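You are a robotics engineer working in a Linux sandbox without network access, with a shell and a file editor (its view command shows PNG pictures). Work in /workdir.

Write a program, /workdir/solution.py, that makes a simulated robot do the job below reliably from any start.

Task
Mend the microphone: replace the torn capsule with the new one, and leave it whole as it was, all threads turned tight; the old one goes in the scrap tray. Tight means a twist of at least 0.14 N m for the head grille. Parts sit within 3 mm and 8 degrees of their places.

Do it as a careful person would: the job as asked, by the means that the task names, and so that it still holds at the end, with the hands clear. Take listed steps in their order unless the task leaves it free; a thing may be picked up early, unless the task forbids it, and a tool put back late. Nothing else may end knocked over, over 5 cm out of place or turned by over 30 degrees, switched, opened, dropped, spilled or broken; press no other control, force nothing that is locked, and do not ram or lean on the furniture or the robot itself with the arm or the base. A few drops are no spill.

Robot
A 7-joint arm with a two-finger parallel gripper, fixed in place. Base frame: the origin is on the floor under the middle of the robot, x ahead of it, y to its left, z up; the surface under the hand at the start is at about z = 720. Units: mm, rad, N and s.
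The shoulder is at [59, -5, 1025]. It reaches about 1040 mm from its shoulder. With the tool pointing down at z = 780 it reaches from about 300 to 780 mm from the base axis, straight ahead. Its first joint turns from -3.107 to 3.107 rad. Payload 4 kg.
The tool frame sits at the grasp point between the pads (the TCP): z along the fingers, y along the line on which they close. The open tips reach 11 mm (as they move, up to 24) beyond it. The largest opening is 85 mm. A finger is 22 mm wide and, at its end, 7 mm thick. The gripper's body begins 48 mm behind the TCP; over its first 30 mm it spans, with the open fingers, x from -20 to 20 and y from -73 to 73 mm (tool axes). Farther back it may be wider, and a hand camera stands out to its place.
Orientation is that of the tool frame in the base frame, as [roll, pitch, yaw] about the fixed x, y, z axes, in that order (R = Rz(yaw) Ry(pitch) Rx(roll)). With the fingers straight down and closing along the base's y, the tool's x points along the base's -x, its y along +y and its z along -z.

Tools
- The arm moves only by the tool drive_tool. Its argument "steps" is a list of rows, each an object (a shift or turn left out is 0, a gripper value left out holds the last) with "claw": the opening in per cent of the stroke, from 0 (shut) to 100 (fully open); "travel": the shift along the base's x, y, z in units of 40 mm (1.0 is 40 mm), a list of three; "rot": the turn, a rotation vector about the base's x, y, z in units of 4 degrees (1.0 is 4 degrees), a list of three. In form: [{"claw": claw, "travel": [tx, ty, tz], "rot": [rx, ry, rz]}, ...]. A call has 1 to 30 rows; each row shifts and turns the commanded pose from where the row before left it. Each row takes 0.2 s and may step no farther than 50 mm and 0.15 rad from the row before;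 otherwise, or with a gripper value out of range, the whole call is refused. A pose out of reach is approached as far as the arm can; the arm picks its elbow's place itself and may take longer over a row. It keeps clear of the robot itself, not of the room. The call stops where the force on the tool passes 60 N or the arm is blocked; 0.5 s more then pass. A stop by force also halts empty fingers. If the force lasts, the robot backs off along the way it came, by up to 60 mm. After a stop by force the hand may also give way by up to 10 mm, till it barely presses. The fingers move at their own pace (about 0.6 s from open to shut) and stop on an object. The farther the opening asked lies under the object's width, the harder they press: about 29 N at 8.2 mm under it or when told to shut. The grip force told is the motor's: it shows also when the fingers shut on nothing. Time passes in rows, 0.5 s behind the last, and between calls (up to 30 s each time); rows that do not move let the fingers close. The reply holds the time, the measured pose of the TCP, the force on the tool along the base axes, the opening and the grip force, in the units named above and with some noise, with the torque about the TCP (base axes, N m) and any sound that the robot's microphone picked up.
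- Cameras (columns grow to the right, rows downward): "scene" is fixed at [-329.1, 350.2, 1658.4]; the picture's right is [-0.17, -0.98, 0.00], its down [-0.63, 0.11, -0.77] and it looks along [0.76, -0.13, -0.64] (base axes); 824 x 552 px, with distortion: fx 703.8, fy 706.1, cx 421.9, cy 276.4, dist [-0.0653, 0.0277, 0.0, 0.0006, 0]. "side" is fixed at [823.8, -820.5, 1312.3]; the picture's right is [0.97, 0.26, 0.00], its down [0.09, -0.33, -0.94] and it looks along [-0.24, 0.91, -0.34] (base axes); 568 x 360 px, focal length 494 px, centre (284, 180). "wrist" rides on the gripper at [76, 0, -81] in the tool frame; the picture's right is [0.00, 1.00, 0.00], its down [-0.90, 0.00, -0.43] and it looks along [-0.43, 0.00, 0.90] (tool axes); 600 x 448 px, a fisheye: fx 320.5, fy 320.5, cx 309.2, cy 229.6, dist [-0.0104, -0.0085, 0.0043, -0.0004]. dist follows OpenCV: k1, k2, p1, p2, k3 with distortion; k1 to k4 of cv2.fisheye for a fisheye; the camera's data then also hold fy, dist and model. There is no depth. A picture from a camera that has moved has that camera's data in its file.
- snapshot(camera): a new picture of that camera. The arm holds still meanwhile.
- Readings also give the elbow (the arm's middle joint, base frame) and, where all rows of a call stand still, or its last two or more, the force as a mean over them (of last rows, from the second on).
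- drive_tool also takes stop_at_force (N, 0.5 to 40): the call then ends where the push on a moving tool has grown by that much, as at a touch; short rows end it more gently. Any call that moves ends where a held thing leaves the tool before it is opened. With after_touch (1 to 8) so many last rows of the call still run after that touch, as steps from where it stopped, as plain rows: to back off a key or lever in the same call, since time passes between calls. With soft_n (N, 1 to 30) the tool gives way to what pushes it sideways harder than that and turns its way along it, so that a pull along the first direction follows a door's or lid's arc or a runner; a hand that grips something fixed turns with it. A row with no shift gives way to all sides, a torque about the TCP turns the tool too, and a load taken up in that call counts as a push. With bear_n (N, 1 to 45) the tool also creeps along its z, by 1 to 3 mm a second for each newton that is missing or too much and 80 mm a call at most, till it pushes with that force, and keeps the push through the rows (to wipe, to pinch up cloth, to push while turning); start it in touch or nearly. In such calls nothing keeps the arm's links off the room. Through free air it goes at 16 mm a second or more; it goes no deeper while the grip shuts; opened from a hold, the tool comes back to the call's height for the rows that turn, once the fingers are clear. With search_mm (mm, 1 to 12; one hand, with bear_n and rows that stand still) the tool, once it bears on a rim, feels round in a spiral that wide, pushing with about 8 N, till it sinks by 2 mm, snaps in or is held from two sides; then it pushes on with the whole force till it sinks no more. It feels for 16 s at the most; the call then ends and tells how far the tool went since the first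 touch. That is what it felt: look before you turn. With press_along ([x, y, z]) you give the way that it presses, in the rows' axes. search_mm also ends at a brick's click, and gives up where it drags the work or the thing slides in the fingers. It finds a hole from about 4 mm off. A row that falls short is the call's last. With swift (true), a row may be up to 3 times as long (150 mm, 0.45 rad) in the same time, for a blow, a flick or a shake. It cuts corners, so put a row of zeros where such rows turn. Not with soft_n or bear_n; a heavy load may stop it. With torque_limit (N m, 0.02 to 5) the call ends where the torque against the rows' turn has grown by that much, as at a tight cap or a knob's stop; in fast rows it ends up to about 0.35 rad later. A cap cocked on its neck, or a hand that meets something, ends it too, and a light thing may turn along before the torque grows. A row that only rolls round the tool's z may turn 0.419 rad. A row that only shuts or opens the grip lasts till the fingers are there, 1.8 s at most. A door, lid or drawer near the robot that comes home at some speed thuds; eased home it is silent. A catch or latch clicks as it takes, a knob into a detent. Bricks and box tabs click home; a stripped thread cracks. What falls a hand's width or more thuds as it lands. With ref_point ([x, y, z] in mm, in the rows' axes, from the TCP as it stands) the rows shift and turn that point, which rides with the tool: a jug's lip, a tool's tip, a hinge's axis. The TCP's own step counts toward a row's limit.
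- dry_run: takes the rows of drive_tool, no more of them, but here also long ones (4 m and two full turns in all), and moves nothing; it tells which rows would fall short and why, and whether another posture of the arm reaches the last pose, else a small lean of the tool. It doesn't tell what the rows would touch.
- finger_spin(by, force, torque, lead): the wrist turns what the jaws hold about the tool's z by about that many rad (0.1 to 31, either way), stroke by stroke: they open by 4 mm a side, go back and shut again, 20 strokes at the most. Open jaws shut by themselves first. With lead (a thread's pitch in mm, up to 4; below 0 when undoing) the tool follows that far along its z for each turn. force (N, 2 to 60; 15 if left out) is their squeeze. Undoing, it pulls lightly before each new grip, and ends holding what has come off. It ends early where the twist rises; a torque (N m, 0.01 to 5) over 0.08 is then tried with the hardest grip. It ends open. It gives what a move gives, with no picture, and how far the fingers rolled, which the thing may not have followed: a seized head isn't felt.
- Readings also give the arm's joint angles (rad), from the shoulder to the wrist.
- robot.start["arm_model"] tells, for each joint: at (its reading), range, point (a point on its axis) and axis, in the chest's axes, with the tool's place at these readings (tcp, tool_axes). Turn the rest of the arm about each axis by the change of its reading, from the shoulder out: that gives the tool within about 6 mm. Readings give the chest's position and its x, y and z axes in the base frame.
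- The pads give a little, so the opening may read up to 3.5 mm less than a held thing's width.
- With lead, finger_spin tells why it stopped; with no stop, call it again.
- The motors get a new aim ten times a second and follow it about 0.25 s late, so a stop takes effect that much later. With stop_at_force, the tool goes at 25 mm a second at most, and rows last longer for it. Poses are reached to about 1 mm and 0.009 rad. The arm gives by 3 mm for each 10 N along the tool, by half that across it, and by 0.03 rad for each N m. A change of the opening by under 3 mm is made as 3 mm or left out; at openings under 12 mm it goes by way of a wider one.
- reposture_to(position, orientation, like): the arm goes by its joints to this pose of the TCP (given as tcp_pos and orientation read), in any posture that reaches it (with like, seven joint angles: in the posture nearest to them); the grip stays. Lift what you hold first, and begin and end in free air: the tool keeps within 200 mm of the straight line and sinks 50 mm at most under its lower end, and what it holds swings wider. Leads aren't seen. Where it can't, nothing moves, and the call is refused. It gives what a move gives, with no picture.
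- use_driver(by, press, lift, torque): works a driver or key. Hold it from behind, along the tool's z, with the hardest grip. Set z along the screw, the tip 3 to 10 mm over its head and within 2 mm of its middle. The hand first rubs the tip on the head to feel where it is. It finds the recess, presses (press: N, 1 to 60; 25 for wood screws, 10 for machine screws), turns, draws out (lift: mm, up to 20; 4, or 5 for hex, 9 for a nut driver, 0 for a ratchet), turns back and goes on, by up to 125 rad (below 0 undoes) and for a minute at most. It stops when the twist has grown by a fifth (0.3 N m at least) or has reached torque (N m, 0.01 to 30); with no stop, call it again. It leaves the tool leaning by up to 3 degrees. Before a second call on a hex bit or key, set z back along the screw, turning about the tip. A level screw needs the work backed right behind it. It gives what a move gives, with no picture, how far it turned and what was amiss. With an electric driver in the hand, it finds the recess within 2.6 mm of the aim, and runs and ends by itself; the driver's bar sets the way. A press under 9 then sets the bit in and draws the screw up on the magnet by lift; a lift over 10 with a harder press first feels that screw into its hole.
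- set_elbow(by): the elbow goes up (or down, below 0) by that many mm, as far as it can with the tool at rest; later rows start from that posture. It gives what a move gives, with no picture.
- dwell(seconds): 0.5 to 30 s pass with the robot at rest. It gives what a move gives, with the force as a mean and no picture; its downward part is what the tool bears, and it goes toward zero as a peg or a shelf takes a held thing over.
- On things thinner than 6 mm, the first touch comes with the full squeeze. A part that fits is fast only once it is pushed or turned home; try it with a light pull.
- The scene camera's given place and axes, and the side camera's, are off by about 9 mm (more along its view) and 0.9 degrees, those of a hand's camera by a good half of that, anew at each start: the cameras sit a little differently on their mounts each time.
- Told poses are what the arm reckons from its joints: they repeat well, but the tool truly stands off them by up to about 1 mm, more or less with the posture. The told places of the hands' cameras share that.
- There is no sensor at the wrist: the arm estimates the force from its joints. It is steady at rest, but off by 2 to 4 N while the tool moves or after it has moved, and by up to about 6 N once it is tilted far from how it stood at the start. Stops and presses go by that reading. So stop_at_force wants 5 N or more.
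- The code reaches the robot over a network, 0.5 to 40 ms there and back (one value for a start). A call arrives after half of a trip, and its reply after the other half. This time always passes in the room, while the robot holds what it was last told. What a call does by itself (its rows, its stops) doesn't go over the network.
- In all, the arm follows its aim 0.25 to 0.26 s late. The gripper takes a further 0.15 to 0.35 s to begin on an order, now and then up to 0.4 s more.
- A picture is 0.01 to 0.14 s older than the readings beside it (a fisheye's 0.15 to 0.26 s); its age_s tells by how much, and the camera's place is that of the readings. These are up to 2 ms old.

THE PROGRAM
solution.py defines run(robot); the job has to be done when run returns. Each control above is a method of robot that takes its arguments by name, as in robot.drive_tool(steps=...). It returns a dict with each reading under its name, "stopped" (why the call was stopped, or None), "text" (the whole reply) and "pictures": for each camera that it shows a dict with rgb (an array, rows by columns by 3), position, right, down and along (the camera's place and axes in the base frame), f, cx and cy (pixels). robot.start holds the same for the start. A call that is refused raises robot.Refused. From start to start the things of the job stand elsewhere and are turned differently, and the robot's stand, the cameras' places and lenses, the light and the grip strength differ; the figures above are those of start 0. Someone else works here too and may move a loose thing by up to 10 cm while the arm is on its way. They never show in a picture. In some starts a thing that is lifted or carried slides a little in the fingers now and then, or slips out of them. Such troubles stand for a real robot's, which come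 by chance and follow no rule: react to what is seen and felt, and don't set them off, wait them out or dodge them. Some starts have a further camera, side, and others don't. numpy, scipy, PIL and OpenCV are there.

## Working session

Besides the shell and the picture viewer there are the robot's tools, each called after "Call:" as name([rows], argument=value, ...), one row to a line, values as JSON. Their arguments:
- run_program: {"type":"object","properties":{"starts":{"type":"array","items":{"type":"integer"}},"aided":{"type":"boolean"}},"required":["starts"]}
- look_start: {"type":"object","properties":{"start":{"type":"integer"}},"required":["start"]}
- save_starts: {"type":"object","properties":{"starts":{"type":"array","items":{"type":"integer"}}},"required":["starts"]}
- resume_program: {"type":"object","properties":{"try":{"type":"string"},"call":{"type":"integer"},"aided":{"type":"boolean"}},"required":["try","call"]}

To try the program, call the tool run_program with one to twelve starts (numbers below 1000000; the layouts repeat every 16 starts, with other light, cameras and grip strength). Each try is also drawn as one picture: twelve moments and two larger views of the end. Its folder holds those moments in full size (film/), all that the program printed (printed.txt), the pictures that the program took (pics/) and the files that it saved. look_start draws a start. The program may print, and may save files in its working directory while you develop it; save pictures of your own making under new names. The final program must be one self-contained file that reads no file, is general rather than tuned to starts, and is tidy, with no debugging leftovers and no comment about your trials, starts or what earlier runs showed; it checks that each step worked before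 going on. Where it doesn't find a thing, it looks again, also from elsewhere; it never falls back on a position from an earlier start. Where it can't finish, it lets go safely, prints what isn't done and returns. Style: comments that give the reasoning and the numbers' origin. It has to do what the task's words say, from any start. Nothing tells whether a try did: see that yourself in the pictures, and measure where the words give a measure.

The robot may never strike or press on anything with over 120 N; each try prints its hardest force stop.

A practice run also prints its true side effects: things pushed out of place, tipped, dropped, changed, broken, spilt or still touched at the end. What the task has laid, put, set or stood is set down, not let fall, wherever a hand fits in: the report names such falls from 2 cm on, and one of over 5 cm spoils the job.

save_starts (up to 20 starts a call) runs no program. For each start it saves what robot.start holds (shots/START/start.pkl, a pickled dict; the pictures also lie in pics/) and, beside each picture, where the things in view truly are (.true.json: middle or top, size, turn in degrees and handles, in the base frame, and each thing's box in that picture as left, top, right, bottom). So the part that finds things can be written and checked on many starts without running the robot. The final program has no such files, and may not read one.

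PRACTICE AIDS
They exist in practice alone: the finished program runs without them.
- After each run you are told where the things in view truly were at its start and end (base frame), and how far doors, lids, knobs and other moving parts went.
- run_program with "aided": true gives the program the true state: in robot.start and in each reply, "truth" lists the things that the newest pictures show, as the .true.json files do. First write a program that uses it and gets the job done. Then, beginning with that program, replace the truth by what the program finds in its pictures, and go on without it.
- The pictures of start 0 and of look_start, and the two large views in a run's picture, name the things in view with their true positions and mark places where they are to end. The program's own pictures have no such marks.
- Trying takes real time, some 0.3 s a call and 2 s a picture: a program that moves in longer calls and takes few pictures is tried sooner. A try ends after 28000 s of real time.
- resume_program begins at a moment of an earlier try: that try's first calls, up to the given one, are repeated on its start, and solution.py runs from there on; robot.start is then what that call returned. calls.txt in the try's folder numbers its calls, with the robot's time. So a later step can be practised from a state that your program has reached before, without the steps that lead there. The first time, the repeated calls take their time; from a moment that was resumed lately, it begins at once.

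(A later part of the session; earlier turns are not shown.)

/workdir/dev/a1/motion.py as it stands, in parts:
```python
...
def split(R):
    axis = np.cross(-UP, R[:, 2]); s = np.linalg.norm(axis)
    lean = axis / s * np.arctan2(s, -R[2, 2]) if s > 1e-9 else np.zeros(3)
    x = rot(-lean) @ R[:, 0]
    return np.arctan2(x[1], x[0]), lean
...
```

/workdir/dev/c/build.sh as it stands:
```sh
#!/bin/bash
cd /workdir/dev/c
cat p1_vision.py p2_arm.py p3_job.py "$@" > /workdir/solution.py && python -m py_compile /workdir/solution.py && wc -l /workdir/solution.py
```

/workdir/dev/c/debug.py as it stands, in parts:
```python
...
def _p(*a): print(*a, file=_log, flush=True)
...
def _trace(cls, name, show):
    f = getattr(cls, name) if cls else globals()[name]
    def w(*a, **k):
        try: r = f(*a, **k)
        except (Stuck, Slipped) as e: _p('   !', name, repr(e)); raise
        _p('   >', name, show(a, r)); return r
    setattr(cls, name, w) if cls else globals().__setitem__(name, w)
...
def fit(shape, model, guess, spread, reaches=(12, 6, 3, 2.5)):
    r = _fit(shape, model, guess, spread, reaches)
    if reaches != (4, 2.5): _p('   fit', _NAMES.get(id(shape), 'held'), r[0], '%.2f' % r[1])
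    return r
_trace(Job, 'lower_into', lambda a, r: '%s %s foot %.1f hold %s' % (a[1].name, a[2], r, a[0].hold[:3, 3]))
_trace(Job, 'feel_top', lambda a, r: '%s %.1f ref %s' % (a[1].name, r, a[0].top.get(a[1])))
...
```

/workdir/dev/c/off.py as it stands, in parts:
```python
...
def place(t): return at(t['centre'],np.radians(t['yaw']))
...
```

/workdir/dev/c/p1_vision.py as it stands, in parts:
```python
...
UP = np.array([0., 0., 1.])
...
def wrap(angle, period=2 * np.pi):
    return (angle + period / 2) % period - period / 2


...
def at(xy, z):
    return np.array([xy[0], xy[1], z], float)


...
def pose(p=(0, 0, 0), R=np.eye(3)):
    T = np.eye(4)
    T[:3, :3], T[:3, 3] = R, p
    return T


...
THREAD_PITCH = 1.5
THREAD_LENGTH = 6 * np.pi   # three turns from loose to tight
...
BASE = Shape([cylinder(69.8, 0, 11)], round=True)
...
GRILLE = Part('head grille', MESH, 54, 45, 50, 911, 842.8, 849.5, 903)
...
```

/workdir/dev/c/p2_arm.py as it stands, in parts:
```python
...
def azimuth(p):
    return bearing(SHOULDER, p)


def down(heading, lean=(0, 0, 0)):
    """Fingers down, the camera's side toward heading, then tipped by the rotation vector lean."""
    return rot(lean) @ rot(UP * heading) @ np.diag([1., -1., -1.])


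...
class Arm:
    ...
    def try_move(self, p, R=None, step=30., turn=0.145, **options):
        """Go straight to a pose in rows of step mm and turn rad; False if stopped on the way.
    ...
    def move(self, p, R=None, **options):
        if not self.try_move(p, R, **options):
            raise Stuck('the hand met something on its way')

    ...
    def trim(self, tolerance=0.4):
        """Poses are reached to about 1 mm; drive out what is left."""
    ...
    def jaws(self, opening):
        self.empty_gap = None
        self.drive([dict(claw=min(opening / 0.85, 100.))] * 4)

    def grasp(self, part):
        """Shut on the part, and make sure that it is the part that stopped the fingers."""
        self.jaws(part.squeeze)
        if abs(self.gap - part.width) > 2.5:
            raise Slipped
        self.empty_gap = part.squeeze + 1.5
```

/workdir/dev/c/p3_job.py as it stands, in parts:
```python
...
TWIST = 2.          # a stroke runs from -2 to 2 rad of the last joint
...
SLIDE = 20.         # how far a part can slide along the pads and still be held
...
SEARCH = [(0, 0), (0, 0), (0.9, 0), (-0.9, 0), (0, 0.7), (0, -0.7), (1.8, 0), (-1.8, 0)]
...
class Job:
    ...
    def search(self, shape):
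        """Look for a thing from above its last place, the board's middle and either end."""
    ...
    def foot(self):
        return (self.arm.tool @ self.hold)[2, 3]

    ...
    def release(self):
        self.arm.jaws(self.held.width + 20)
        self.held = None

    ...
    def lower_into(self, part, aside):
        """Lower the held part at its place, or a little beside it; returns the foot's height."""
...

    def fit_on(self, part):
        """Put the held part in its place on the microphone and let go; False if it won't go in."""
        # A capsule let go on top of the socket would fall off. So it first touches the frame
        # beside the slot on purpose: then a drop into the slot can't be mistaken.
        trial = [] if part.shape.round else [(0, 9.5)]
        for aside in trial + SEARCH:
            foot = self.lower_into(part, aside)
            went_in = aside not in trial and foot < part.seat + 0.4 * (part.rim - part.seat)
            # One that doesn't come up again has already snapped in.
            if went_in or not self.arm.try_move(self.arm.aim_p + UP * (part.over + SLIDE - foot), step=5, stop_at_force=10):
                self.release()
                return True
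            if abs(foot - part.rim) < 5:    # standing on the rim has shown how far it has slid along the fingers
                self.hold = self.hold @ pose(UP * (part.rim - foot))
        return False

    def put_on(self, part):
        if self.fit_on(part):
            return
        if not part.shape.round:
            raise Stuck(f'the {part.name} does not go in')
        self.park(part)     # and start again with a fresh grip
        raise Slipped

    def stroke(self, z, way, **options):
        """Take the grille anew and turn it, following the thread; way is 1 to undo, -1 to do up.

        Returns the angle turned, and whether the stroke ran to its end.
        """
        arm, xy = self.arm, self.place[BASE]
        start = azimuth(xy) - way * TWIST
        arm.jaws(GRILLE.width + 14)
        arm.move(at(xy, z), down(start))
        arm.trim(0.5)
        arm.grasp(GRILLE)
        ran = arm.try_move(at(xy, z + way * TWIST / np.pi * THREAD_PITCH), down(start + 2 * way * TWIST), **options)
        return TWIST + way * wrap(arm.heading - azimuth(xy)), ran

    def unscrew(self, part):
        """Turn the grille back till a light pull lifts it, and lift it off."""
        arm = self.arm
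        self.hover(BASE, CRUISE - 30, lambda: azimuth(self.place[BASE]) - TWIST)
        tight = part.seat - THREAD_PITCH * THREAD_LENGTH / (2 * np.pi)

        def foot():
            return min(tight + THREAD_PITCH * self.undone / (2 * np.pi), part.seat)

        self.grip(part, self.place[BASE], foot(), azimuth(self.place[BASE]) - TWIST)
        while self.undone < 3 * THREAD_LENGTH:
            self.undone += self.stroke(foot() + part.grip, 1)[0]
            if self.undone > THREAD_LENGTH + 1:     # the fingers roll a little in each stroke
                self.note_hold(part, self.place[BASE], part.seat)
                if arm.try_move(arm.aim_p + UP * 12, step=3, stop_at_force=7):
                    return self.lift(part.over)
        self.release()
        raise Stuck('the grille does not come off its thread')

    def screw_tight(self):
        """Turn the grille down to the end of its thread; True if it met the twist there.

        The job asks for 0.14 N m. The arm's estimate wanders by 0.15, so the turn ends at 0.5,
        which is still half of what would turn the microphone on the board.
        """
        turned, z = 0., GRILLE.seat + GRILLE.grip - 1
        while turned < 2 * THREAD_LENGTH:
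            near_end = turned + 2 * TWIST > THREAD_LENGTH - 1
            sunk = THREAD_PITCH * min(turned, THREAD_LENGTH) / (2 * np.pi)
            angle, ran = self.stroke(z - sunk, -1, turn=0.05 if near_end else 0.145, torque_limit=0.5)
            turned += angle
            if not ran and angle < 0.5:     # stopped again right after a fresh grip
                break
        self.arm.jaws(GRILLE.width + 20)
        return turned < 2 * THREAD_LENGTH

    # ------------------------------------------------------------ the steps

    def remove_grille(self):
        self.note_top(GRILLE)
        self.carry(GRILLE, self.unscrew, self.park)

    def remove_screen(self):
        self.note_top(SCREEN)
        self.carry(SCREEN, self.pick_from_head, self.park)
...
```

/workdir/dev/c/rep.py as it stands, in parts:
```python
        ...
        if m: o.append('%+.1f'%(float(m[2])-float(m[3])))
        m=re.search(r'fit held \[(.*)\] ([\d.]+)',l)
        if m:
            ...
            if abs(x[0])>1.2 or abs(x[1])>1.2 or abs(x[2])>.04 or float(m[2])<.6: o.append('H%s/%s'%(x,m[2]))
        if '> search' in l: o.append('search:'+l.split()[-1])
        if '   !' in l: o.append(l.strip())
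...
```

Call:
run_program(starts=[21,34,37,38,39,40,41,42,43,44,45,46], aided=true)

```text
start 21: the program ran to its end; ended at 632 s after 319 calls; force stops 0; side effects: none; picture: runs/029_start21/film.png
truly, at the start (base frame, mm): capsule middle [463.0, -460.0, 761.0], turned -90.0 degrees; head grille middle [493.0, -310.0, 875.0], turned -90.0 degrees; scrap tray top [538.0, -125.0, 736.0], turned -90.0 degrees; announcer microphone middle [493.0, -310.0, 795.0], turned -90.0 degrees
truly, at the end (base frame, mm): capsule middle [493.0, -310.0, 873.0], turned -92.0 degrees; head grille middle [493.0, -310.0, 875.0], turned -147.0 degrees; torn capsule middle [538.0, -126.0, 759.0], turned -104.0 degrees; scrap tray top [538.0, -125.0, 736.0], turned -90.0 degrees; announcer microphone middle [493.0, -310.0, 795.0], turned -92.0 degrees; blue work board middle [463.0, -310.0, 733.0], turned -90.0 degrees; scrap tray middle [538.0, -125.0, 743.0], turned -90.0 degrees; microphone leaflet middle [817.0, -315.0, 853.0], turned -98.0 degrees
The microphone is mended.

start 34: the program ran to its end; ended at 626 s after 317 calls; force stops 0; side effects: none; picture: runs/029_start34/film.png
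truly, at the start (base frame, mm): capsule middle [794.0, 73.0, 761.0], turned -45.0 degrees; head grille middle [709.0, 200.0, 875.0], turned -45.0 degrees; scrap tray top [610.0, 363.0, 736.0], turned -45.0 degrees
truly, at the end (base frame, mm): capsule middle [707.0, 200.0, 873.0], turned -47.0 degrees; head grille middle [707.0, 200.0, 875.0], turned -109.0 degrees; torn capsule middle [608.0, 366.0, 759.0], turned -57.0 degrees; scrap tray top [610.0, 363.0, 736.0], turned -45.0 degrees; announcer microphone middle [707.0, 200.0, 795.0], turned -47.0 degrees; blue work board middle [687.0, 179.0, 733.0], turned -45.0 degrees; scrap tray middle [610.0, 363.0, 743.0], turned -45.0 degrees; microphone leaflet middle [950.0, 311.0, 853.0], turned -45.0 degrees
The microphone is mended.

start 37: the program ran to its end; ended at 630 s after 318 calls; force stops 0; side effects: none; picture: runs/029_start37/film.png
truly, at the start (base frame, mm): capsule middle [463.0, -460.0, 761.0], turned -90.0 degrees; head grille middle [493.0, -310.0, 875.0], turned -90.0 degrees; scrap tray top [538.0, -125.0, 736.0], turned -90.0 degrees; announcer microphone middle [493.0, -310.0, 795.0], turned -90.0 degrees; blue work board middle [463.0, -310.0, 733.0], turned -90.0 degrees
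truly, at the end (base frame, mm): capsule middle [493.0, -310.0, 873.0], turned -91.0 degrees; head grille middle [493.0, -310.0, 875.0], turned -145.0 degrees; torn capsule middle [539.0, -126.0, 759.0], turned -105.0 degrees; scrap tray top [538.0, -125.0, 736.0], turned -90.0 degrees; announcer microphone middle [493.0, -310.0, 795.0], turned -91.0 degrees; blue work board middle [463.0, -310.0, 733.0], turned -90.0 degrees; scrap tray middle [538.0, -125.0, 743.0], turned -90.0 degrees; microphone leaflet middle [817.0, -315.0, 853.0], turned -98.0 degrees
The microphone is mended.

start 38: the program ran to its end; ended at 628 s after 314 calls; force stops 0; side effects: none; picture: runs/029_start38/film.png
truly, at the start (base frame, mm): capsule middle [723.0, 2.0, 761.0], turned -45.0 degrees; head grille middle [638.0, 130.0, 875.0], turned -45.0 degrees; scrap tray top [539.0, 292.0, 736.0], turned -45.0 degrees
truly, at the end (base frame, mm): capsule middle [640.0, 130.0, 873.0], turned -46.0 degrees; head grille middle [640.0, 130.0, 875.0], turned -104.0 degrees; torn capsule middle [540.0, 293.0, 759.0], turned -59.0 degrees; scrap tray top [540.0, 293.0, 736.0], turned -45.0 degrees; announcer microphone middle [640.0, 130.0, 795.0], turned -45.0 degrees; blue work board middle [618.0, 109.0, 733.0], turned -45.0 degrees; scrap tray middle [540.0, 293.0, 743.0], turned -45.0 degrees; microphone leaflet middle [902.0, 335.0, 853.0], turned -51.0 degrees
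The microphone is mended.

start 39: the program ran to its end; ended at 617 s after 316 calls; force stops 0; side effects: none; picture: runs/029_start39/film.png
truly, at the start (base frame, mm): capsule middle [723.0, 73.0, 761.0], turned -45.0 degrees; head grille middle [639.0, 200.0, 875.0], turned -45.0 degrees; scrap tray top [540.0, 363.0, 736.0], turned -45.0 degrees; scrap tray middle [540.0, 363.0, 743.0], turned -45.0 degrees; announcer microphone middle [639.0, 200.0, 795.0], turned -45.0 degrees
truly, at the end (base frame, mm): capsule middle [639.0, 200.0, 873.0], turned -46.0 degrees; head grille middle [639.0, 200.0, 875.0], turned -106.0 degrees; torn capsule middle [541.0, 362.0, 759.0], turned -52.0 degrees; scrap tray top [540.0, 363.0, 736.0], turned -45.0 degrees; announcer microphone middle [639.0, 200.0, 795.0], turned -45.0 degrees; blue work board middle [618.0, 179.0, 733.0], turned -45.0 degrees; microphone leaflet middle [782.0, 423.0, 853.0], turned -45.0 degrees; scrap tray middle [540.0, 363.0, 743.0], turned -45.0 degrees
The microphone is mended.

start 40: the program ran to its end; ended at 628 s after 318 calls; force stops 0; side effects: none; picture: runs/029_start40/film.png
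truly, at the start (base frame, mm): capsule middle [688.0, 179.0, 761.0], turned -45.0 degrees; head grille middle [603.0, 306.0, 875.0], turned -45.0 degrees; scrap tray top [504.0, 469.0, 736.0], turned -45.0 degrees
truly, at the end (base frame, mm): capsule middle [604.0, 308.0, 873.0], turned -45.0 degrees; head grille middle [604.0, 308.0, 875.0], turned -121.0 degrees; torn capsule middle [504.0, 470.0, 759.0], turned -43.0 degrees; scrap tray top [505.0, 470.0, 736.0], turned -45.0 degrees; announcer microphone middle [604.0, 308.0, 795.0], turned -46.0 degrees; blue work board middle [582.0, 285.0, 733.0], turned -45.0 degrees; scrap tray middle [505.0, 470.0, 743.0], turned -45.0 degrees; microphone leaflet middle [844.0, 457.0, 853.0], turned -49.0 degrees
The microphone is mended.

start 41: the program ran to its end; ended at 644 s after 332 calls; force stops 0; side effects: none; picture: runs/029_start41/film.png
truly, at the start (base frame, mm): capsule middle [723.0, 214.0, 761.0], turned -45.0 degrees; head grille middle [638.0, 342.0, 875.0], turned -45.0 degrees; scrap tray top [539.0, 504.0, 736.0], turned -45.0 degrees
truly, at the end (base frame, mm): capsule middle [639.0, 342.0, 873.0], turned -45.0 degrees; head grille middle [639.0, 342.0, 875.0], turned -125.0 degrees; torn capsule middle [539.0, 504.0, 759.0], turned -43.0 degrees; scrap tray top [540.0, 505.0, 736.0], turned -45.0 degrees; announcer microphone middle [639.0, 342.0, 795.0], turned -45.0 degrees; blue work board middle [617.0, 321.0, 733.0], turned -45.0 degrees; scrap tray middle [540.0, 505.0, 743.0], turned -45.0 degrees; microphone leaflet middle [819.0, 583.0, 853.0], turned -54.0 degrees
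The microphone is mended.

start 42: the program ran to its end; ended at 625 s after 317 calls; force stops 0; side effects: none; picture: runs/029_start42/film.png
truly, at the start (base frame, mm): capsule middle [759.0, 37.0, 761.0], turned -45.0 degrees; head grille middle [674.0, 165.0, 875.0], turned -45.0 degrees; scrap tray top [575.0, 327.0, 736.0], turned -45.0 degrees
truly, at the end (base frame, mm): capsule middle [675.0, 164.0, 873.0], turned -48.0 degrees; head grille middle [675.0, 164.0, 875.0], turned -112.0 degrees; torn capsule middle [577.0, 325.0, 759.0], turned -58.0 degrees; scrap tray top [575.0, 327.0, 736.0], turned -45.0 degrees; announcer microphone middle [675.0, 164.0, 795.0], turned -48.0 degrees; blue work board middle [653.0, 143.0, 733.0], turned -45.0 degrees; scrap tray middle [575.0, 327.0, 743.0], turned -45.0 degrees; microphone leaflet middle [900.0, 330.0, 853.0], turned -42.0 degrees
The microphone is mended.

start 43: the program ran to its end; ended at 639 s after 323 calls; force stops 0; side effects: none; picture: runs/029_start43/film.png
truly, at the start (base frame, mm): capsule middle [653.0, 73.0, 761.0], turned -45.0 degrees; head grille middle [568.0, 200.0, 875.0], turned -45.0 degrees; scrap tray top [469.0, 363.0, 736.0], turned -45.0 degrees; announcer microphone middle [568.0, 200.0, 795.0], turned -45.0 degrees; blue work board middle [547.0, 179.0, 733.0], turned -45.0 degrees
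truly, at the end (base frame, mm): capsule middle [568.0, 200.0, 873.0], turned -45.0 degrees; head grille middle [568.0, 200.0, 875.0], turned -112.0 degrees; torn capsule middle [469.0, 363.0, 759.0], turned -48.0 degrees; scrap tray top [469.0, 363.0, 736.0], turned -45.0 degrees; announcer microphone middle [568.0, 200.0, 795.0], turned -45.0 degrees; blue work board middle [547.0, 179.0, 733.0], turned -45.0 degrees; scrap tray middle [469.0, 363.0, 743.0], turned -45.0 degrees; microphone leaflet middle [826.0, 411.0, 853.0], turned -31.0 degrees
The microphone is mended.

start 44: the program ran to its end; ended at 642 s after 313 calls; force stops 0; side effects: none; picture: runs/029_start44/film.png
truly, at the start (base frame, mm): capsule middle [688.0, 108.0, 761.0], turned -45.0 degrees; head grille middle [603.0, 236.0, 875.0], turned -45.0 degrees; scrap tray top [504.0, 398.0, 736.0], turned -45.0 degrees
truly, at the end (base frame, mm): capsule middle [601.0, 238.0, 873.0], turned -52.0 degrees; head grille middle [601.0, 238.0, 875.0], turned -115.0 degrees; torn capsule middle [503.0, 401.0, 759.0], turned -48.0 degrees; scrap tray top [504.0, 399.0, 736.0], turned -45.0 degrees; announcer microphone middle [601.0, 238.0, 795.0], turned -52.0 degrees; blue work board middle [582.0, 214.0, 733.0], turned -45.0 degrees; scrap tray middle [504.0, 399.0, 743.0], turned -45.0 degrees; microphone leaflet middle [864.0, 397.0, 853.0], turned -41.0 degrees
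The microphone is mended.

start 45: the program ran to its end; ended at 623 s after 320 calls; force stops 0; side effects: none; picture: runs/029_start45/film.png
truly, at the start (base frame, mm): capsule middle [759.0, 108.0, 761.0], turned -45.0 degrees; head grille middle [674.0, 236.0, 875.0], turned -45.0 degrees; scrap tray top [575.0, 398.0, 736.0], turned -45.0 degrees; announcer microphone middle [674.0, 236.0, 795.0], turned -45.0 degrees; scrap tray middle [575.0, 398.0, 743.0], turned -45.0 degrees; blue work board middle [653.0, 214.0, 733.0], turned -45.0 degrees
truly, at the end (base frame, mm): capsule middle [674.0, 235.0, 873.0], turned -46.0 degrees; head grille middle [674.0, 235.0, 875.0], turned -112.0 degrees; torn capsule middle [576.0, 398.0, 759.0], turned -52.0 degrees; scrap tray top [575.0, 398.0, 736.0], turned -45.0 degrees; announcer microphone middle [674.0, 235.0, 795.0], turned -46.0 degrees; blue work board middle [653.0, 214.0, 733.0], turned -45.0 degrees; scrap tray middle [575.0, 398.0, 743.0], turned -45.0 degrees; microphone leaflet middle [856.0, 468.0, 853.0], turned -42.0 degrees
The microphone is mended.

start 46: the program ran to its end; ended at 627 s after 323 calls; force stops 0; side effects: none; picture: runs/029_start46/film.png
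truly, at the start (base frame, mm): capsule middle [723.0, 144.0, 761.0], turned -45.0 degrees; head grille middle [638.0, 271.0, 875.0], turned -45.0 degrees; scrap tray top [539.0, 434.0, 736.0], turned -45.0 degrees
truly, at the end (base frame, mm): capsule middle [639.0, 271.0, 873.0], turned -46.0 degrees; head grille middle [639.0, 271.0, 875.0], turned -115.0 degrees; torn capsule middle [540.0, 434.0, 759.0], turned -48.0 degrees; scrap tray top [540.0, 434.0, 736.0], turned -45.0 degrees; announcer microphone middle [639.0, 271.0, 795.0], turned -45.0 degrees; blue work board middle [617.0, 250.0, 733.0], turned -45.0 degrees; scrap tray middle [540.0, 434.0, 743.0], turned -45.0 degrees; microphone leaflet middle [894.0, 457.0, 853.0], turned -48.0 degrees
The microphone is mended.
```

```bash
cd /workdir/dev/c; python - <<'E'
s=open('debug.py').read()
s=s.replace("if reaches != (4, 2.5): _p(","if reaches != (4, 2.5) and id(shape) in _NAMES: _p(")
s=s.replace("_trace(Job, 'lower_into'","_trace(None, 'fit_held', lambda a, r: '%s %s %.2f' % ((r[0] - a[2])[:3, 3], Rotation.from_matrix(a[2][:3, :3].T @ r[0][:3, :3]).as_rotvec(degrees=True)[:2], r[1]))\n_trace(None, 'in_tray', lambda a, r: r)\n_trace(Job, 'lower_into'")
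open('debug.py','w').write(s)
s=open('rep.py').read()
a=s.index("        m=re.search(r'fit held"); b=s.index("        if '> search'")
s=s[:a]+'''        m=re.search(r'> fit_held \\[(.*)\\] \\[(.*)\\] ([\\d.]+)',l)
        if m:
            x=[round(float(v),1) for v in m[1].split()]; r=[round(float(v)) for v in m[2].split()]
            if max(map(abs,x))>1.6 or max(map(abs,r))>2 or float(m[3])<.85: o.append(('H%s%s/%s'%(x,r,m[3])).replace(' ',''))
'''+s[b:]
open('rep.py','w').write(s)
E
python rep.py 029 | cut -c1-300
```

```text
029_start21 t632 Fxy4 n:57.1 n:52.0 +0.9 -0.2 p:51.1 +1.0 -0.1 h:42.8 s2.85 s0.03 -0.1 
029_start34 t626 Fxy6 n:57.4 n:51.3 +1.1 -0.1 p:51.0 +1.1 +0.0 h:42.9 s2.90 s0.30 +0.1 
029_start37 t630 Fxy4 n:57.6 n:52.0 +1.0 -0.2 p:51.0 +1.1 +0.0 h:42.8 s2.85 s0.02 -0.1 
029_start38 t628 Fxy7 n:57.7 n:51.9 +1.2 -0.1 p:51.6 +1.2 +0.1 h:45.3 s2.86 s0.09 +0.1 
029_start39 t617 Fxy4 n:57.5 n:51.8 +1.2 +0.1 p:51.4 +1.3 +0.0 h:43.0 s2.90 s0.03 +0.0 
029_start40 t628 Fxy6 n:57.4 n:51.9 +1.0 -0.1 p:51.3 +1.2 +0.0 h:42.9 s2.82 s0.18 +0.0 
029_start41 t644 Fxy5 n:57.2 n:51.3 +1.1 +0.0 p:51.2 +1.2 +0.2 h:42.5 s2.92 s0.04 +0.0 
029_start42 t625 Fxy6 n:57.5 n:52.0 +1.2 -0.1 p:50.1 +1.1 +0.0 h:43.1 s2.91 s0.30 +0.0 
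029_start43 t640 Fxy5 n:57.5 n:52.0 +1.2 +0.1 p:51.2 +1.1 +0.1 h:42.7 s3.04 s0.03 -0.2 
029_start44 t642 Fxy6 n:57.8 n:51.6 +1.2 +0.0 p:51.2 +1.2 -0.2 h:42.6 s3.68 s-0.00 +0.0 
029_start45 t623 Fxy6 n:57.8 n:51.8 +1.1 -0.4 p:51.4 +1.1 +0.1 h:42.5 s3.02 s0.04 +0.1 
029_start46 t627 Fxy8 n:57.5 n:52.0 +1.4 +0.0 p:51.3 +1.2 -0.2 h:42.6 s2.86 s0.01 +0.0 
```

```bash
cd /workdir/runs; grep -h "> lower_into" 029_*/log.txt | awk '{print $3,$(NF-2),$(NF-1),$NF}' | tr -d '[]' | awk '($1=="new"&&$4>37.6)||($1=="pop"&&$4>37)||($1=="head"&&$4>51)' | tr '\n' ';'; echo; grep -A22 "> stroke" 029_start44/log.txt | tail -42 | grep -v "trim\|jaws\|fit " | cut -c1-220 | head -24;  grep "> lower_into head" -B8 029_start38/log.txt | cut -c1-180
```

```text
   > stroke 4.01 True
 280 t546 stroke<screw_tight<refit_grille [602.3, 236.3, 890.9] h2.41 F [-0.8  1.8 -1.4] Mz -0.19 g 68.5 q3 -0.41   
 282 t555 stroke<screw_tight<refit_grille [602.6, 235.5, 890.2] h-1.60 F [-0.5 -1.8 -0.5] Mz 0.01 g 52.9 q3 0.54 {'torque_limit': 0.5}  
   > stroke 4.01 True
 284 t563 stroke<screw_tight<refit_grille [602.6, 236.4, 890.5] h2.41 F [-0.8  0.8 -1.3] Mz -0.05 g 68.1 q3 -0.42   
 287 t573 stroke<screw_tight<refit_grille [602.5, 235.5, 888.4] h-1.59 F [ 2.1 -1.  -0.6] Mz -0.1 g 54.0 q3 0.56 {'torque_limit': 0.5}  
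   > stroke 4.01 True
 289 t581 stroke<screw_tight<refit_grille [601.9, 235.9, 889.0] h2.41 F [0.1 1.3 0.8] Mz 0.02 g 68.5 q3 -0.40   
 292 t592 stroke<screw_tight<refit_grille [602.6, 236.4, 887.5] h0.91 F [-1.4  1.4 -1.1] Mz -0.1 g 54.0 q3 -0.05 {'torque_limit': 0.5}  
 293 t600 stroke<screw_tight<refit_grille [602.7, 236.0, 888.1] h-0.58 F [ 2.  -3.1 -1.1] Mz 0.23 g 52.9 q3 0.33 {'torque_limit': 0.5}  
 294 t605 stroke<screw_tight<refit_grille [601.8, 237.1, 889.1] h-1.26 F [-1.4  1.4 -1.5] Mz 0.05 g 52.9 q3 0.47 {'torque_limit': 0.5} STOP in row 16: the torque grew by the amount asked; the  
   > stroke 3.68 False
 296 t614 stroke<screw_tight<refit_grille [601.9, 236.4, 885.5] h2.41 F [ 0.3  0.4 -2. ] Mz -0.16 g 68.5 q3 -0.43   
 299 t618 stroke<screw_tight<refit_grille [602.4, 237.0, 888.3] h2.41 F [ 0.4  1.2 -0.4] Mz -0.19 g 52.9 q3 -0.43 {'torque_limit': 0.5} STOP in row 2: the torque grew by the amount asked; the c 
   > stroke -0.00 False
 301 t621 rise<feel_top<refit_grille [602.6, 237.0, 959.6] h2.41 F [1.3 1.5 0.5] Mz -0.31 g 74.0 q3 -0.44   
 303 t624 rise<travel<hover [602.4, 237.4, 980.2] h2.41 F [-0.9  2.6  0.4] Mz -0.23 g 85.1 q3 -0.45   
 304 t628 travel<hover<feel_top [602.3, 237.5, 980.3] h0.06 F [-0.7  2.4 -0.6] Mz -0.08 g 85.1 q3 0.07   
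 305 t630 travel<hover<feel_top [602.6, 237.2, 959.9] h0.06 F [0.2 2.1 0.7] Mz -0.07 g 85.1 q3 0.06   
 306 pic26 hover<feel_top<refit_grille new[601, 238, 873]/-52/0 grille[601, 238, 875]/-115/0 torn[503, 401, 759]/-48/0 mic[601, 238, 795]/-52/0 tray[504, 399, 743]/-45/0
 308 t633 feel_top<refit_grille [601.2, 239.7, 954.8] h0.07 F [ 1.6  1.2 -0.1] Mz -0.08 g 0.0 q3 0.06   
 310 t636 sink<touch<feel_top [600.4, 238.4, 944.5] h0.07 F [ 1.1  0.3 -0. ] Mz -0.07 g 0.0 q3 0.06 {'stop_at_force': 9}  
 311 t638 touch<feel_top<refit_grille [600.4, 237.8, 934.9] h0.07 F [ 0.8 -1.  -0.6] Mz 0.01 g 0.0 q3 0.06 {'stop_at_force': 7} STOP in row 9: the force on the tool changed by as much a 
   > feel_top head grille 934.9 ref 934.9
   fit held [-0.01  0.04 -1.08  0.    0.  ] 1.00
   fit held [-0.03  0.04 -0.95  0.    0.  ] 1.00
   fit held [-0.3   0.01 -0.08  0.    0.  ] 1.00
   fit held [-0.34  0.05  0.    0.    0.  ] 1.00
 268 t494 lower_into<fit_on<put_on [641.6, 129.9, 964.1] h0.04 F [ 0.2  0.9 -0.1] Mz 0.09 g 52.5 q3 0.18   
 269 t497 lower_into<fit_on<put_on [641.2, 130.4, 903.2] h0.04 F [-0.4  1.9 -0.7] Mz 0.03 g 52.5 q3 0.17 {'stop_at_force': 9}  
 270 t498 sink<touch<lower_into [641.6, 130.2, 899.8] h0.04 F [-0.4  2.2 -0.1] Mz 0.09 g 52.5 q3 0.17 {'stop_at_force': 9}  
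 271 t500 touch<lower_into<fit_on [641.0, 129.9, 895.0] h0.04 F [-1.5  1.4  1. ] Mz 0.1 g 52.5 q3 0.17 {'stop_at_force': 7} STOP in row 4: the force on the tool changed by as much 
   > lower_into head grille (0, 0) foot 845.3 hold [-0.55 -0.42 49.7 ]
```

```bash
cd /workdir/dev/c; python - <<'E'
s=open('p3_job.py').read()
a=s.index("    def fit_on(self, part):"); b=s.index("    def put_on(self, part):")
s=s[:a]+'''    def draw_back(self, part):
        """Lift the held part off its place again; False if it won't come, having snapped in."""
        return self.arm.try_move(self.arm.aim_p + UP * (part.over + SLIDE - self.foot), step=5, stop_at_force=10)

    def fit_on(self, part):
        """Put the held part in its place on the microphone and let go; False if it won't go in."""
        for aside in SEARCH:
            if not part.shape.round:
                # A capsule let go on top of the socket would fall off. So it first touches the frame
                # beside the slot on purpose: then a drop into the slot can't be mistaken.
                short = part.rim - self.lower_into(part, (0, 9.5))
                if abs(short) < 5:
                    self.hold = self.hold @ pose(UP * short)
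                self.draw_back(part)
            if self.lower_into(part, aside) < part.seat + 0.4 * (part.rim - part.seat) or not self.draw_back(part):
                self.release()
                return True
        return False

'''+s[b:]
a=s.index("    def stroke(self, z, way"); b=s.index("    def unscrew(self, part):")
s=s[:a]+'''    def stroke(self, z, sweep, **options):
        """Take the grille anew and turn it by sweep, following the thread; above 0 undoes it.

        Returns the angle turned, and whether the stroke ran to its end.
        """
        arm, xy = self.arm, self.place[BASE]
        arm.jaws(GRILLE.width + 14)
        arm.move(at(xy, z), down(azimuth(xy) - sweep / 2))
        arm.trim(0.5)
        arm.grasp(GRILLE)
        ran = arm.try_move(at(xy, z + sweep / (2 * np.pi) * THREAD_PITCH), down(azimuth(xy) + sweep / 2), **options)
        return abs(sweep / 2 + wrap(arm.heading - azimuth(xy))), ran

'''+s[b:]
s=s.replace("self.stroke(foot() + part.grip, 1)[0]","self.stroke(foot() + part.grip, 2 * TWIST)[0]")
a=s.index("        turned, z = 0., GRILLE.seat"); b=s.index("    # ------------------------------------------------------------ the steps")
s=s[:a]+'''        turned, stops = 0., 0
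        while turned < 2 * THREAD_LENGTH and stops < 2:     # a second stop, on a fresh grip, confirms the first
            z = GRILLE.seat + GRILLE.grip - 1 - THREAD_PITCH * min(turned, THREAD_LENGTH) / (2 * np.pi)
            # Near the end a stroke is slow, and short enough for one call: the limit counts from a call's start.
            sweep, turn = (2 * TWIST, 0.145) if turned + 2 * TWIST < THREAD_LENGTH - 1 and not stops else (1.1, 0.04)
            angle, ran = self.stroke(z, -sweep, turn=turn, torque_limit=0.5)
            turned += angle
            stops = 0 if ran else stops + 1 if angle < 0.4 else 1
        self.arm.jaws(GRILLE.width + 20)
        return stops == 2

'''+s[b:]
open('p3_job.py','w').write(s)
E
./build.sh debug.py; grep -n "screw_tight(self)" -A20 p3_job.py | head -8
```

```text
1082 /workdir/solution.py
391:    def screw_tight(self):
392-        """Turn the grille down to the end of its thread; True if it met the twist there.
393-
394-        The job asks for 0.14 N m. The arm's estimate wanders by 0.15, so the turn ends at 0.5,
395-        which is still half of what would turn the microphone on the board.
396-        """
397-        turned, stops = 0., 0
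398-        while turned < 2 * THREAD_LENGTH and stops < 2:     # a second stop, on a fresh grip, confirms the first
```

Call:
run_program(starts=[47,48,49,50,51,52,53,54,55,56,57,58], aided=true)

```text
start 47: the program ran to its end; ended at 666 s after 336 calls; force stops 0; side effects: none; picture: runs/030_start47/film.png
truly, at the start (base frame, mm): capsule middle [688.0, 38.0, 761.0], turned -45.0 degrees; head grille middle [603.0, 165.0, 875.0], turned -45.0 degrees; scrap tray top [504.0, 327.0, 736.0], turned -45.0 degrees
truly, at the end (base frame, mm): capsule middle [604.0, 164.0, 873.0], turned -47.0 degrees; head grille middle [604.0, 164.0, 875.0], turned -104.0 degrees; torn capsule middle [505.0, 328.0, 759.0], turned -54.0 degrees; scrap tray top [505.0, 327.0, 736.0], turned -45.0 degrees; announcer microphone middle [604.0, 164.0, 795.0], turned -46.0 degrees; blue work board middle [582.0, 144.0, 733.0], turned -45.0 degrees; scrap tray middle [505.0, 327.0, 743.0], turned -45.0 degrees; microphone leaflet middle [786.0, 401.0, 853.0], turned -55.0 degrees
The microphone is mended.

start 48: the program ran to its end; ended at 665 s after 340 calls; force stops 0; side effects: none; picture: runs/030_start48/film.png
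truly, at the start (base frame, mm): capsule middle [653.0, 73.0, 761.0], turned -45.0 degrees; head grille middle [568.0, 200.0, 875.0], turned -45.0 degrees; scrap tray top [469.0, 363.0, 736.0], turned -45.0 degrees
truly, at the end (base frame, mm): capsule middle [568.0, 200.0, 873.0], turned -45.0 degrees; head grille middle [568.0, 200.0, 875.0], turned -112.0 degrees; torn capsule middle [466.0, 366.0, 759.0], turned -48.0 degrees; scrap tray top [469.0, 363.0, 736.0], turned -45.0 degrees; announcer microphone middle [568.0, 200.0, 795.0], turned -45.0 degrees; blue work board middle [547.0, 179.0, 733.0], turned -45.0 degrees; scrap tray middle [469.0, 363.0, 743.0], turned -45.0 degrees; microphone leaflet middle [721.0, 433.0, 853.0], turned -38.0 degrees
The microphone is mended.

start 49: the program ran to its end; ended at 628 s after 324 calls; force stops 0; side effects: none; picture: runs/030_start49/film.png
truly, at the start (base frame, mm): capsule middle [617.0, 108.0, 761.0], turned -45.0 degrees; head grille middle [532.0, 235.0, 875.0], turned -45.0 degrees; scrap tray top [433.0, 398.0, 736.0], turned -45.0 degrees; announcer microphone middle [532.0, 235.0, 795.0], turned -45.0 degrees; scrap tray middle [433.0, 398.0, 743.0], turned -45.0 degrees; blue work board middle [511.0, 214.0, 733.0], turned -45.0 degrees
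truly, at the end (base frame, mm): capsule middle [534.0, 235.0, 873.0], turned -45.0 degrees; head grille middle [534.0, 235.0, 875.0], turned -114.0 degrees; torn capsule middle [434.0, 398.0, 759.0], turned -44.0 degrees; scrap tray top [434.0, 398.0, 736.0], turned -45.0 degrees; announcer microphone middle [534.0, 235.0, 795.0], turned -45.0 degrees; blue work board middle [512.0, 214.0, 733.0], turned -45.0 degrees; scrap tray middle [434.0, 398.0, 743.0], turned -45.0 degrees; microphone leaflet middle [781.0, 438.0, 853.0], turned -60.0 degrees
The microphone is mended.

start 50: the program ran to its end; ended at 625 s after 313 calls; force stops 0; side effects: none; picture: runs/030_start50/film.png
truly, at the start (base frame, mm): capsule middle [794.0, 73.0, 761.0], turned -45.0 degrees; head grille middle [709.0, 200.0, 875.0], turned -45.0 degrees; scrap tray top [610.0, 363.0, 736.0], turned -45.0 degrees
truly, at the end (base frame, mm): capsule middle [709.0, 201.0, 873.0], turned -45.0 degrees; head grille middle [709.0, 201.0, 875.0], turned -107.0 degrees; torn capsule middle [610.0, 362.0, 759.0], turned -56.0 degrees; scrap tray top [611.0, 363.0, 736.0], turned -45.0 degrees; announcer microphone middle [709.0, 201.0, 795.0], turned -45.0 degrees; blue work board middle [688.0, 179.0, 733.0], turned -45.0 degrees; microphone leaflet middle [950.0, 311.0, 853.0], turned -45.0 degrees; scrap tray middle [611.0, 363.0, 743.0], turned -45.0 degrees
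The microphone is mended.

start 51: the program ran to its end; ended at 675 s after 342 calls; force stops 0; side effects: none; picture: runs/030_start51/film.png
truly, at the start (base frame, mm): capsule middle [653.0, 73.0, 761.0], turned -45.0 degrees; head grille middle [568.0, 200.0, 875.0], turned -45.0 degrees; scrap tray top [469.0, 363.0, 736.0], turned -45.0 degrees; scrap tray middle [469.0, 363.0, 743.0], turned -45.0 degrees; announcer microphone middle [568.0, 200.0, 795.0], turned -45.0 degrees
truly, at the end (base frame, mm): capsule middle [568.0, 200.0, 873.0], turned -45.0 degrees; head grille middle [568.0, 200.0, 875.0], turned -112.0 degrees; torn capsule middle [470.0, 363.0, 759.0], turned -48.0 degrees; scrap tray top [469.0, 363.0, 736.0], turned -45.0 degrees; announcer microphone middle [568.0, 200.0, 795.0], turned -45.0 degrees; blue work board middle [547.0, 179.0, 733.0], turned -45.0 degrees; scrap tray middle [469.0, 363.0, 743.0], turned -45.0 degrees; microphone leaflet middle [755.0, 491.0, 853.0], turned -27.0 degrees
The microphone is mended.

start 52: the program ran to its end; ended at 657 s after 331 calls; force stops 0; side effects: none; picture: runs/030_start52/film.png
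truly, at the start (base frame, mm): capsule middle [759.0, -33.0, 761.0], turned -45.0 degrees; head grille middle [674.0, 94.0, 875.0], turned -45.0 degrees; scrap tray top [575.0, 257.0, 736.0], turned -45.0 degrees
truly, at the end (base frame, mm): capsule middle [675.0, 95.0, 873.0], turned -45.0 degrees; head grille middle [675.0, 95.0, 875.0], turned -100.0 degrees; torn capsule middle [574.0, 257.0, 759.0], turned -63.0 degrees; scrap tray top [575.0, 257.0, 736.0], turned -45.0 degrees; announcer microphone middle [675.0, 95.0, 795.0], turned -45.0 degrees; blue work board middle [653.0, 73.0, 733.0], turned -45.0 degrees; scrap tray middle [575.0, 257.0, 743.0], turned -45.0 degrees; microphone leaflet middle [951.0, 239.0, 853.0], turned -52.0 degrees
The microphone is mended.

start 53: the program ran to its end; ended at 665 s after 340 calls; force stops 0; side effects: none; picture: runs/030_start53/film.png
truly, at the start (base frame, mm): capsule middle [463.0, -460.0, 761.0], turned -90.0 degrees; head grille middle [493.0, -310.0, 875.0], turned -90.0 degrees; scrap tray top [538.0, -125.0, 736.0], turned -90.0 degrees; scrap tray middle [538.0, -125.0, 743.0], turned -90.0 degrees; announcer microphone middle [493.0, -310.0, 795.0], turned -90.0 degrees; blue work board middle [463.0, -310.0, 733.0], turned -90.0 degrees
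truly, at the end (base frame, mm): capsule middle [493.0, -310.0, 873.0], turned -90.0 degrees; head grille middle [493.0, -310.0, 875.0], turned -161.0 degrees; torn capsule middle [537.0, -125.0, 759.0], turned -105.0 degrees; scrap tray top [538.0, -125.0, 736.0], turned -90.0 degrees; announcer microphone middle [493.0, -310.0, 795.0], turned -90.0 degrees; blue work board middle [463.0, -310.0, 733.0], turned -90.0 degrees; scrap tray middle [538.0, -125.0, 743.0], turned -90.0 degrees; microphone leaflet middle [817.0, -315.0, 853.0], turned -98.0 degrees
The microphone is mended.

start 54: the program ran to its end; ended at 646 s after 328 calls; force stops 0; side effects: none; picture: runs/030_start54/film.png
truly, at the start (base frame, mm): capsule middle [723.0, 2.0, 761.0], turned -45.0 degrees; head grille middle [638.0, 130.0, 875.0], turned -45.0 degrees; scrap tray top [539.0, 292.0, 736.0], turned -45.0 degrees; announcer microphone middle [638.0, 130.0, 795.0], turned -45.0 degrees; blue work board middle [617.0, 108.0, 733.0], turned -45.0 degrees
truly, at the end (base frame, mm): capsule middle [639.0, 129.0, 873.0], turned -46.0 degrees; head grille middle [639.0, 129.0, 875.0], turned -103.0 degrees; torn capsule middle [544.0, 286.0, 759.0], turned -58.0 degrees; scrap tray top [540.0, 292.0, 736.0], turned -45.0 degrees; announcer microphone middle [639.0, 129.0, 795.0], turned -45.0 degrees; blue work board middle [617.0, 108.0, 733.0], turned -45.0 degrees; scrap tray middle [540.0, 292.0, 743.0], turned -45.0 degrees; microphone leaflet middle [902.0, 335.0, 853.0], turned -51.0 degrees
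The microphone is mended.

start 55: the program ran to its end; ended at 632 s after 327 calls; force stops 0; side effects: none; picture: runs/030_start55/film.png
truly, at the start (base frame, mm): capsule middle [723.0, 73.0, 761.0], turned -45.0 degrees; head grille middle [638.0, 200.0, 875.0], turned -45.0 degrees; scrap tray top [539.0, 363.0, 736.0], turned -45.0 degrees; announcer microphone middle [638.0, 200.0, 795.0], turned -45.0 degrees; scrap tray middle [539.0, 363.0, 743.0], turned -45.0 degrees; blue work board middle [617.0, 179.0, 733.0], turned -45.0 degrees; microphone leaflet middle [782.0, 424.0, 853.0], turned -45.0 degrees
truly, at the end (base frame, mm): capsule middle [639.0, 200.0, 873.0], turned -46.0 degrees; head grille middle [639.0, 200.0, 875.0], turned -110.0 degrees; torn capsule middle [539.0, 363.0, 759.0], turned -54.0 degrees; scrap tray top [540.0, 363.0, 736.0], turned -45.0 degrees; announcer microphone middle [639.0, 200.0, 795.0], turned -45.0 degrees; blue work board middle [617.0, 179.0, 733.0], turned -45.0 degrees; microphone leaflet middle [782.0, 424.0, 853.0], turned -45.0 degrees; scrap tray middle [540.0, 363.0, 743.0], turned -45.0 degrees
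The microphone is mended.

start 56: the program ran to its end; ended at 640 s after 328 calls; force stops 0; side effects: none; picture: runs/030_start56/film.png
truly, at the start (base frame, mm): capsule middle [688.0, 179.0, 761.0], turned -45.0 degrees; head grille middle [603.0, 306.0, 875.0], turned -45.0 degrees; scrap tray top [504.0, 469.0, 736.0], turned -45.0 degrees; announcer microphone middle [603.0, 306.0, 795.0], turned -45.0 degrees; blue work board middle [582.0, 285.0, 733.0], turned -45.0 degrees
truly, at the end (base frame, mm): capsule middle [603.0, 306.0, 873.0], turned -45.0 degrees; head grille middle [603.0, 306.0, 875.0], turned -116.0 degrees; torn capsule middle [504.0, 469.0, 759.0], turned -44.0 degrees; scrap tray top [505.0, 469.0, 736.0], turned -45.0 degrees; announcer microphone middle [603.0, 306.0, 795.0], turned -45.0 degrees; blue work board middle [582.0, 285.0, 733.0], turned -45.0 degrees; scrap tray middle [505.0, 469.0, 743.0], turned -45.0 degrees; microphone leaflet middle [844.0, 457.0, 853.0], turned -49.0 degrees
The microphone is mended.

start 57: the program ran to its end; ended at 645 s after 322 calls; force stops 0; side effects: none; picture: runs/030_start57/film.png
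truly, at the start (base frame, mm): capsule middle [723.0, 214.0, 761.0], turned -45.0 degrees; head grille middle [638.0, 342.0, 875.0], turned -45.0 degrees; scrap tray top [539.0, 504.0, 736.0], turned -45.0 degrees
truly, at the end (base frame, mm): capsule middle [638.0, 341.0, 873.0], turned -45.0 degrees; head grille middle [638.0, 341.0, 875.0], turned -121.0 degrees; torn capsule middle [539.0, 503.0, 759.0], turned -44.0 degrees; scrap tray top [540.0, 505.0, 736.0], turned -45.0 degrees; announcer microphone middle [638.0, 341.0, 795.0], turned -45.0 degrees; blue work board middle [617.0, 320.0, 733.0], turned -45.0 degrees; scrap tray middle [540.0, 505.0, 743.0], turned -45.0 degrees; microphone leaflet middle [819.0, 583.0, 853.0], turned -54.0 degrees
The microphone is mended.

start 58: the program ran to its end; ended at 666 s after 340 calls; force stops 0; side effects: none; picture: runs/030_start58/film.png
truly, at the start (base frame, mm): capsule middle [759.0, 37.0, 761.0], turned -45.0 degrees; head grille middle [674.0, 165.0, 875.0], turned -45.0 degrees; scrap tray top [575.0, 327.0, 736.0], turned -45.0 degrees
truly, at the end (base frame, mm): capsule middle [673.0, 166.0, 873.0], turned -45.0 degrees; head grille middle [673.0, 166.0, 875.0], turned -103.0 degrees; torn capsule middle [575.0, 328.0, 759.0], turned -57.0 degrees; scrap tray top [575.0, 328.0, 736.0], turned -45.0 degrees; announcer microphone middle [673.0, 166.0, 795.0], turned -45.0 degrees; blue work board middle [653.0, 144.0, 733.0], turned -45.0 degrees; scrap tray middle [575.0, 328.0, 743.0], turned -45.0 degrees; microphone leaflet middle [900.0, 330.0, 853.0], turned -42.0 degrees
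The microphone is mended.
```

```bash
cd /workdir/dev/c; python rep.py 030 | cut -c1-300
```

```text
030_start47 t666 Fxy5 n:57.6 n:51.8 +1.1 -0.1 p:51.3 +1.2 +0.0 h:42.3 s0.83 s0.32 +0.1 
030_start48 t665 Fxy4 n:56.8 H[0.3,-3.5,-0.4][0,7]/0.95 n:52.0 +1.0 -0.1 p:51.2 +1.3 +0.1 h:42.9 s0.63 s0.01 -0.2 
030_start49 t628 Fxy4 H[-0.4,0.2,-0.0][0,3]/1.00 n:57.0 n:51.8 +1.2 +0.3 p:51.0 +1.1 +0.1 h:42.5 s0.64 s0.12 +0.3 
030_start50 t625 Fxy5 n:57.3 n:51.7 +1.3 +0.2 p:51.4 +1.3 -0.1 h:43.0 s0.67 s0.02 +0.0 
030_start51 t675 Fxy6 n:57.5 n:52.0 +1.2 +0.0 search:True p:51.0 +1.1 +0.0 h:42.5 s0.48 s0.54 s0.02 +0.3 
030_start52 t657 Fxy6 n:57.4 n:52.0 +0.9 -0.2 p:51.2 +0.9 -0.2 h:43.0 s0.63 s0.15 -0.1 
030_start53 t665 Fxy6 n:57.4 n:51.8 +0.8 -0.2 p:51.5 +0.9 -0.4 h:42.6 s0.91 s0.02 -0.2 
030_start54 t646 Fxy5 n:57.6 n:51.7 +1.3 +0.0 p:51.4 +1.4 +0.3 H[0.1,0.1,1.8][0,0]/1.00 h:44.5 s0.72 s0.22 -0.2 
030_start55 t632 Fxy5 n:57.3 n:52.0 +1.2 +0.1 p:51.3 +1.3 +0.1 h:42.8 s0.64 s0.03 +0.0 
030_start56 t640 Fxy5 n:57.7 n:51.8 +1.2 -0.1 p:51.5 +1.4 +0.2 h:42.3 s0.73 s0.21 +0.3 
030_start57 t645 Fxy4 n:57.5 n:51.8 +1.1 -0.1 p:51.4 +1.3 +0.0 h:42.8 s0.87 s0.03 -0.1 
030_start58 t666 Fxy6 n:57.6 n:51.9 +1.3 -0.1 p:51.1 +1.2 +0.1 h:42.4 s0.59 s0.25 +0.3 
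```

```bash
cd /workdir/runs; grep -il "slip\|left the\|leaves the" */printed.txt */log.txt */calls.txt 2>/dev/null | head; ls | wc -l; ls -d 02[0-5]* | tr '\n' ' '
```

```text
024_start10/log.txt
95
020_start1 021_start1 022_start2 022_start3 022_start4 022_start5 022_start6 022_start7 023_start2 023_start4 023_start5 023_start7 023_start8 023_start9 024_start10 024_start11 024_start12 024_start13 024_start14 024_start15 024_start16 024_start17 025_start10 025_start18 025_start19 025_start20 025_start21 025_start22 025_start23 025_start24 025_start25 025_start26 025_start27 025_start28 
```

```bash
cd /workdir/runs; grep -i -B5 -A5 "slip\|left the\|leaves the" 024_start10/log.txt | cut -c1-260 | head -24
```

```text
  41 turned     t89 [674.8, 163.9, 891.2] e [ 0.8 -1.1 -0.6] h 2.27 F [ 0.1 -1.8  1.7] Mz -0.06 g 53.9 q3 0.14 q7 2.07  
  47 grip       t102 [674.0, 164.6, 891.7] e [ 0.  -0.4 -0.1] h -1.74 F [ 0.  -0.1 -0.4] Mz 0.02 g 53.2 q3 0.92 q7 -1.63  
  49 turned     t109 [673.6, 164.3, 892.3] e [-0.4 -0.7 -0.5] h 2.26 F [-1.3 -0.3  2.8] Mz 0.09 g 53.2 q3 0.13 q7 2.06  
  50 pull       t110 [673.6, 164.3, 894.9] e [-0.4 -0.7 -1.9] h 2.25 F [-1.6 -0.3 -0.5] Mz 0.06 g 53.2 q3 0.13 q7 2.05  
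     in hand gripped grille [ 0.2  0.7 12.9] tilt 0 yaw-h -108 gap 53.2
  52 STOP       t111 [674.0, 164.6, 967.4] e [ 0.  -0.4 -0.6] h 2.26 F [-1.3 -0.5  1.5] Mz -0.03 g 45.1 q3 0.12 q7 2.05 stopped in row 4: the held thing left the tool; the commanded pose is now the measured one 
     in hand lost grille [ 0.1 -0.5 88.4] tilt 0 yaw-h -103 gap 45.1
     in hand lost grille [ 0.1 -0.5 88.4] tilt 0 yaw-h -103 gap 45.1
FAIL stopped in carry
{'name': 'head grille', 'centre': [674.0, 165.0, 879.0], 'size': [55.0, 55.0, 73.0], 'yaw': 27.0, 'tilt': 0, 'foot_top_z': [843.0, 916.0]}
```

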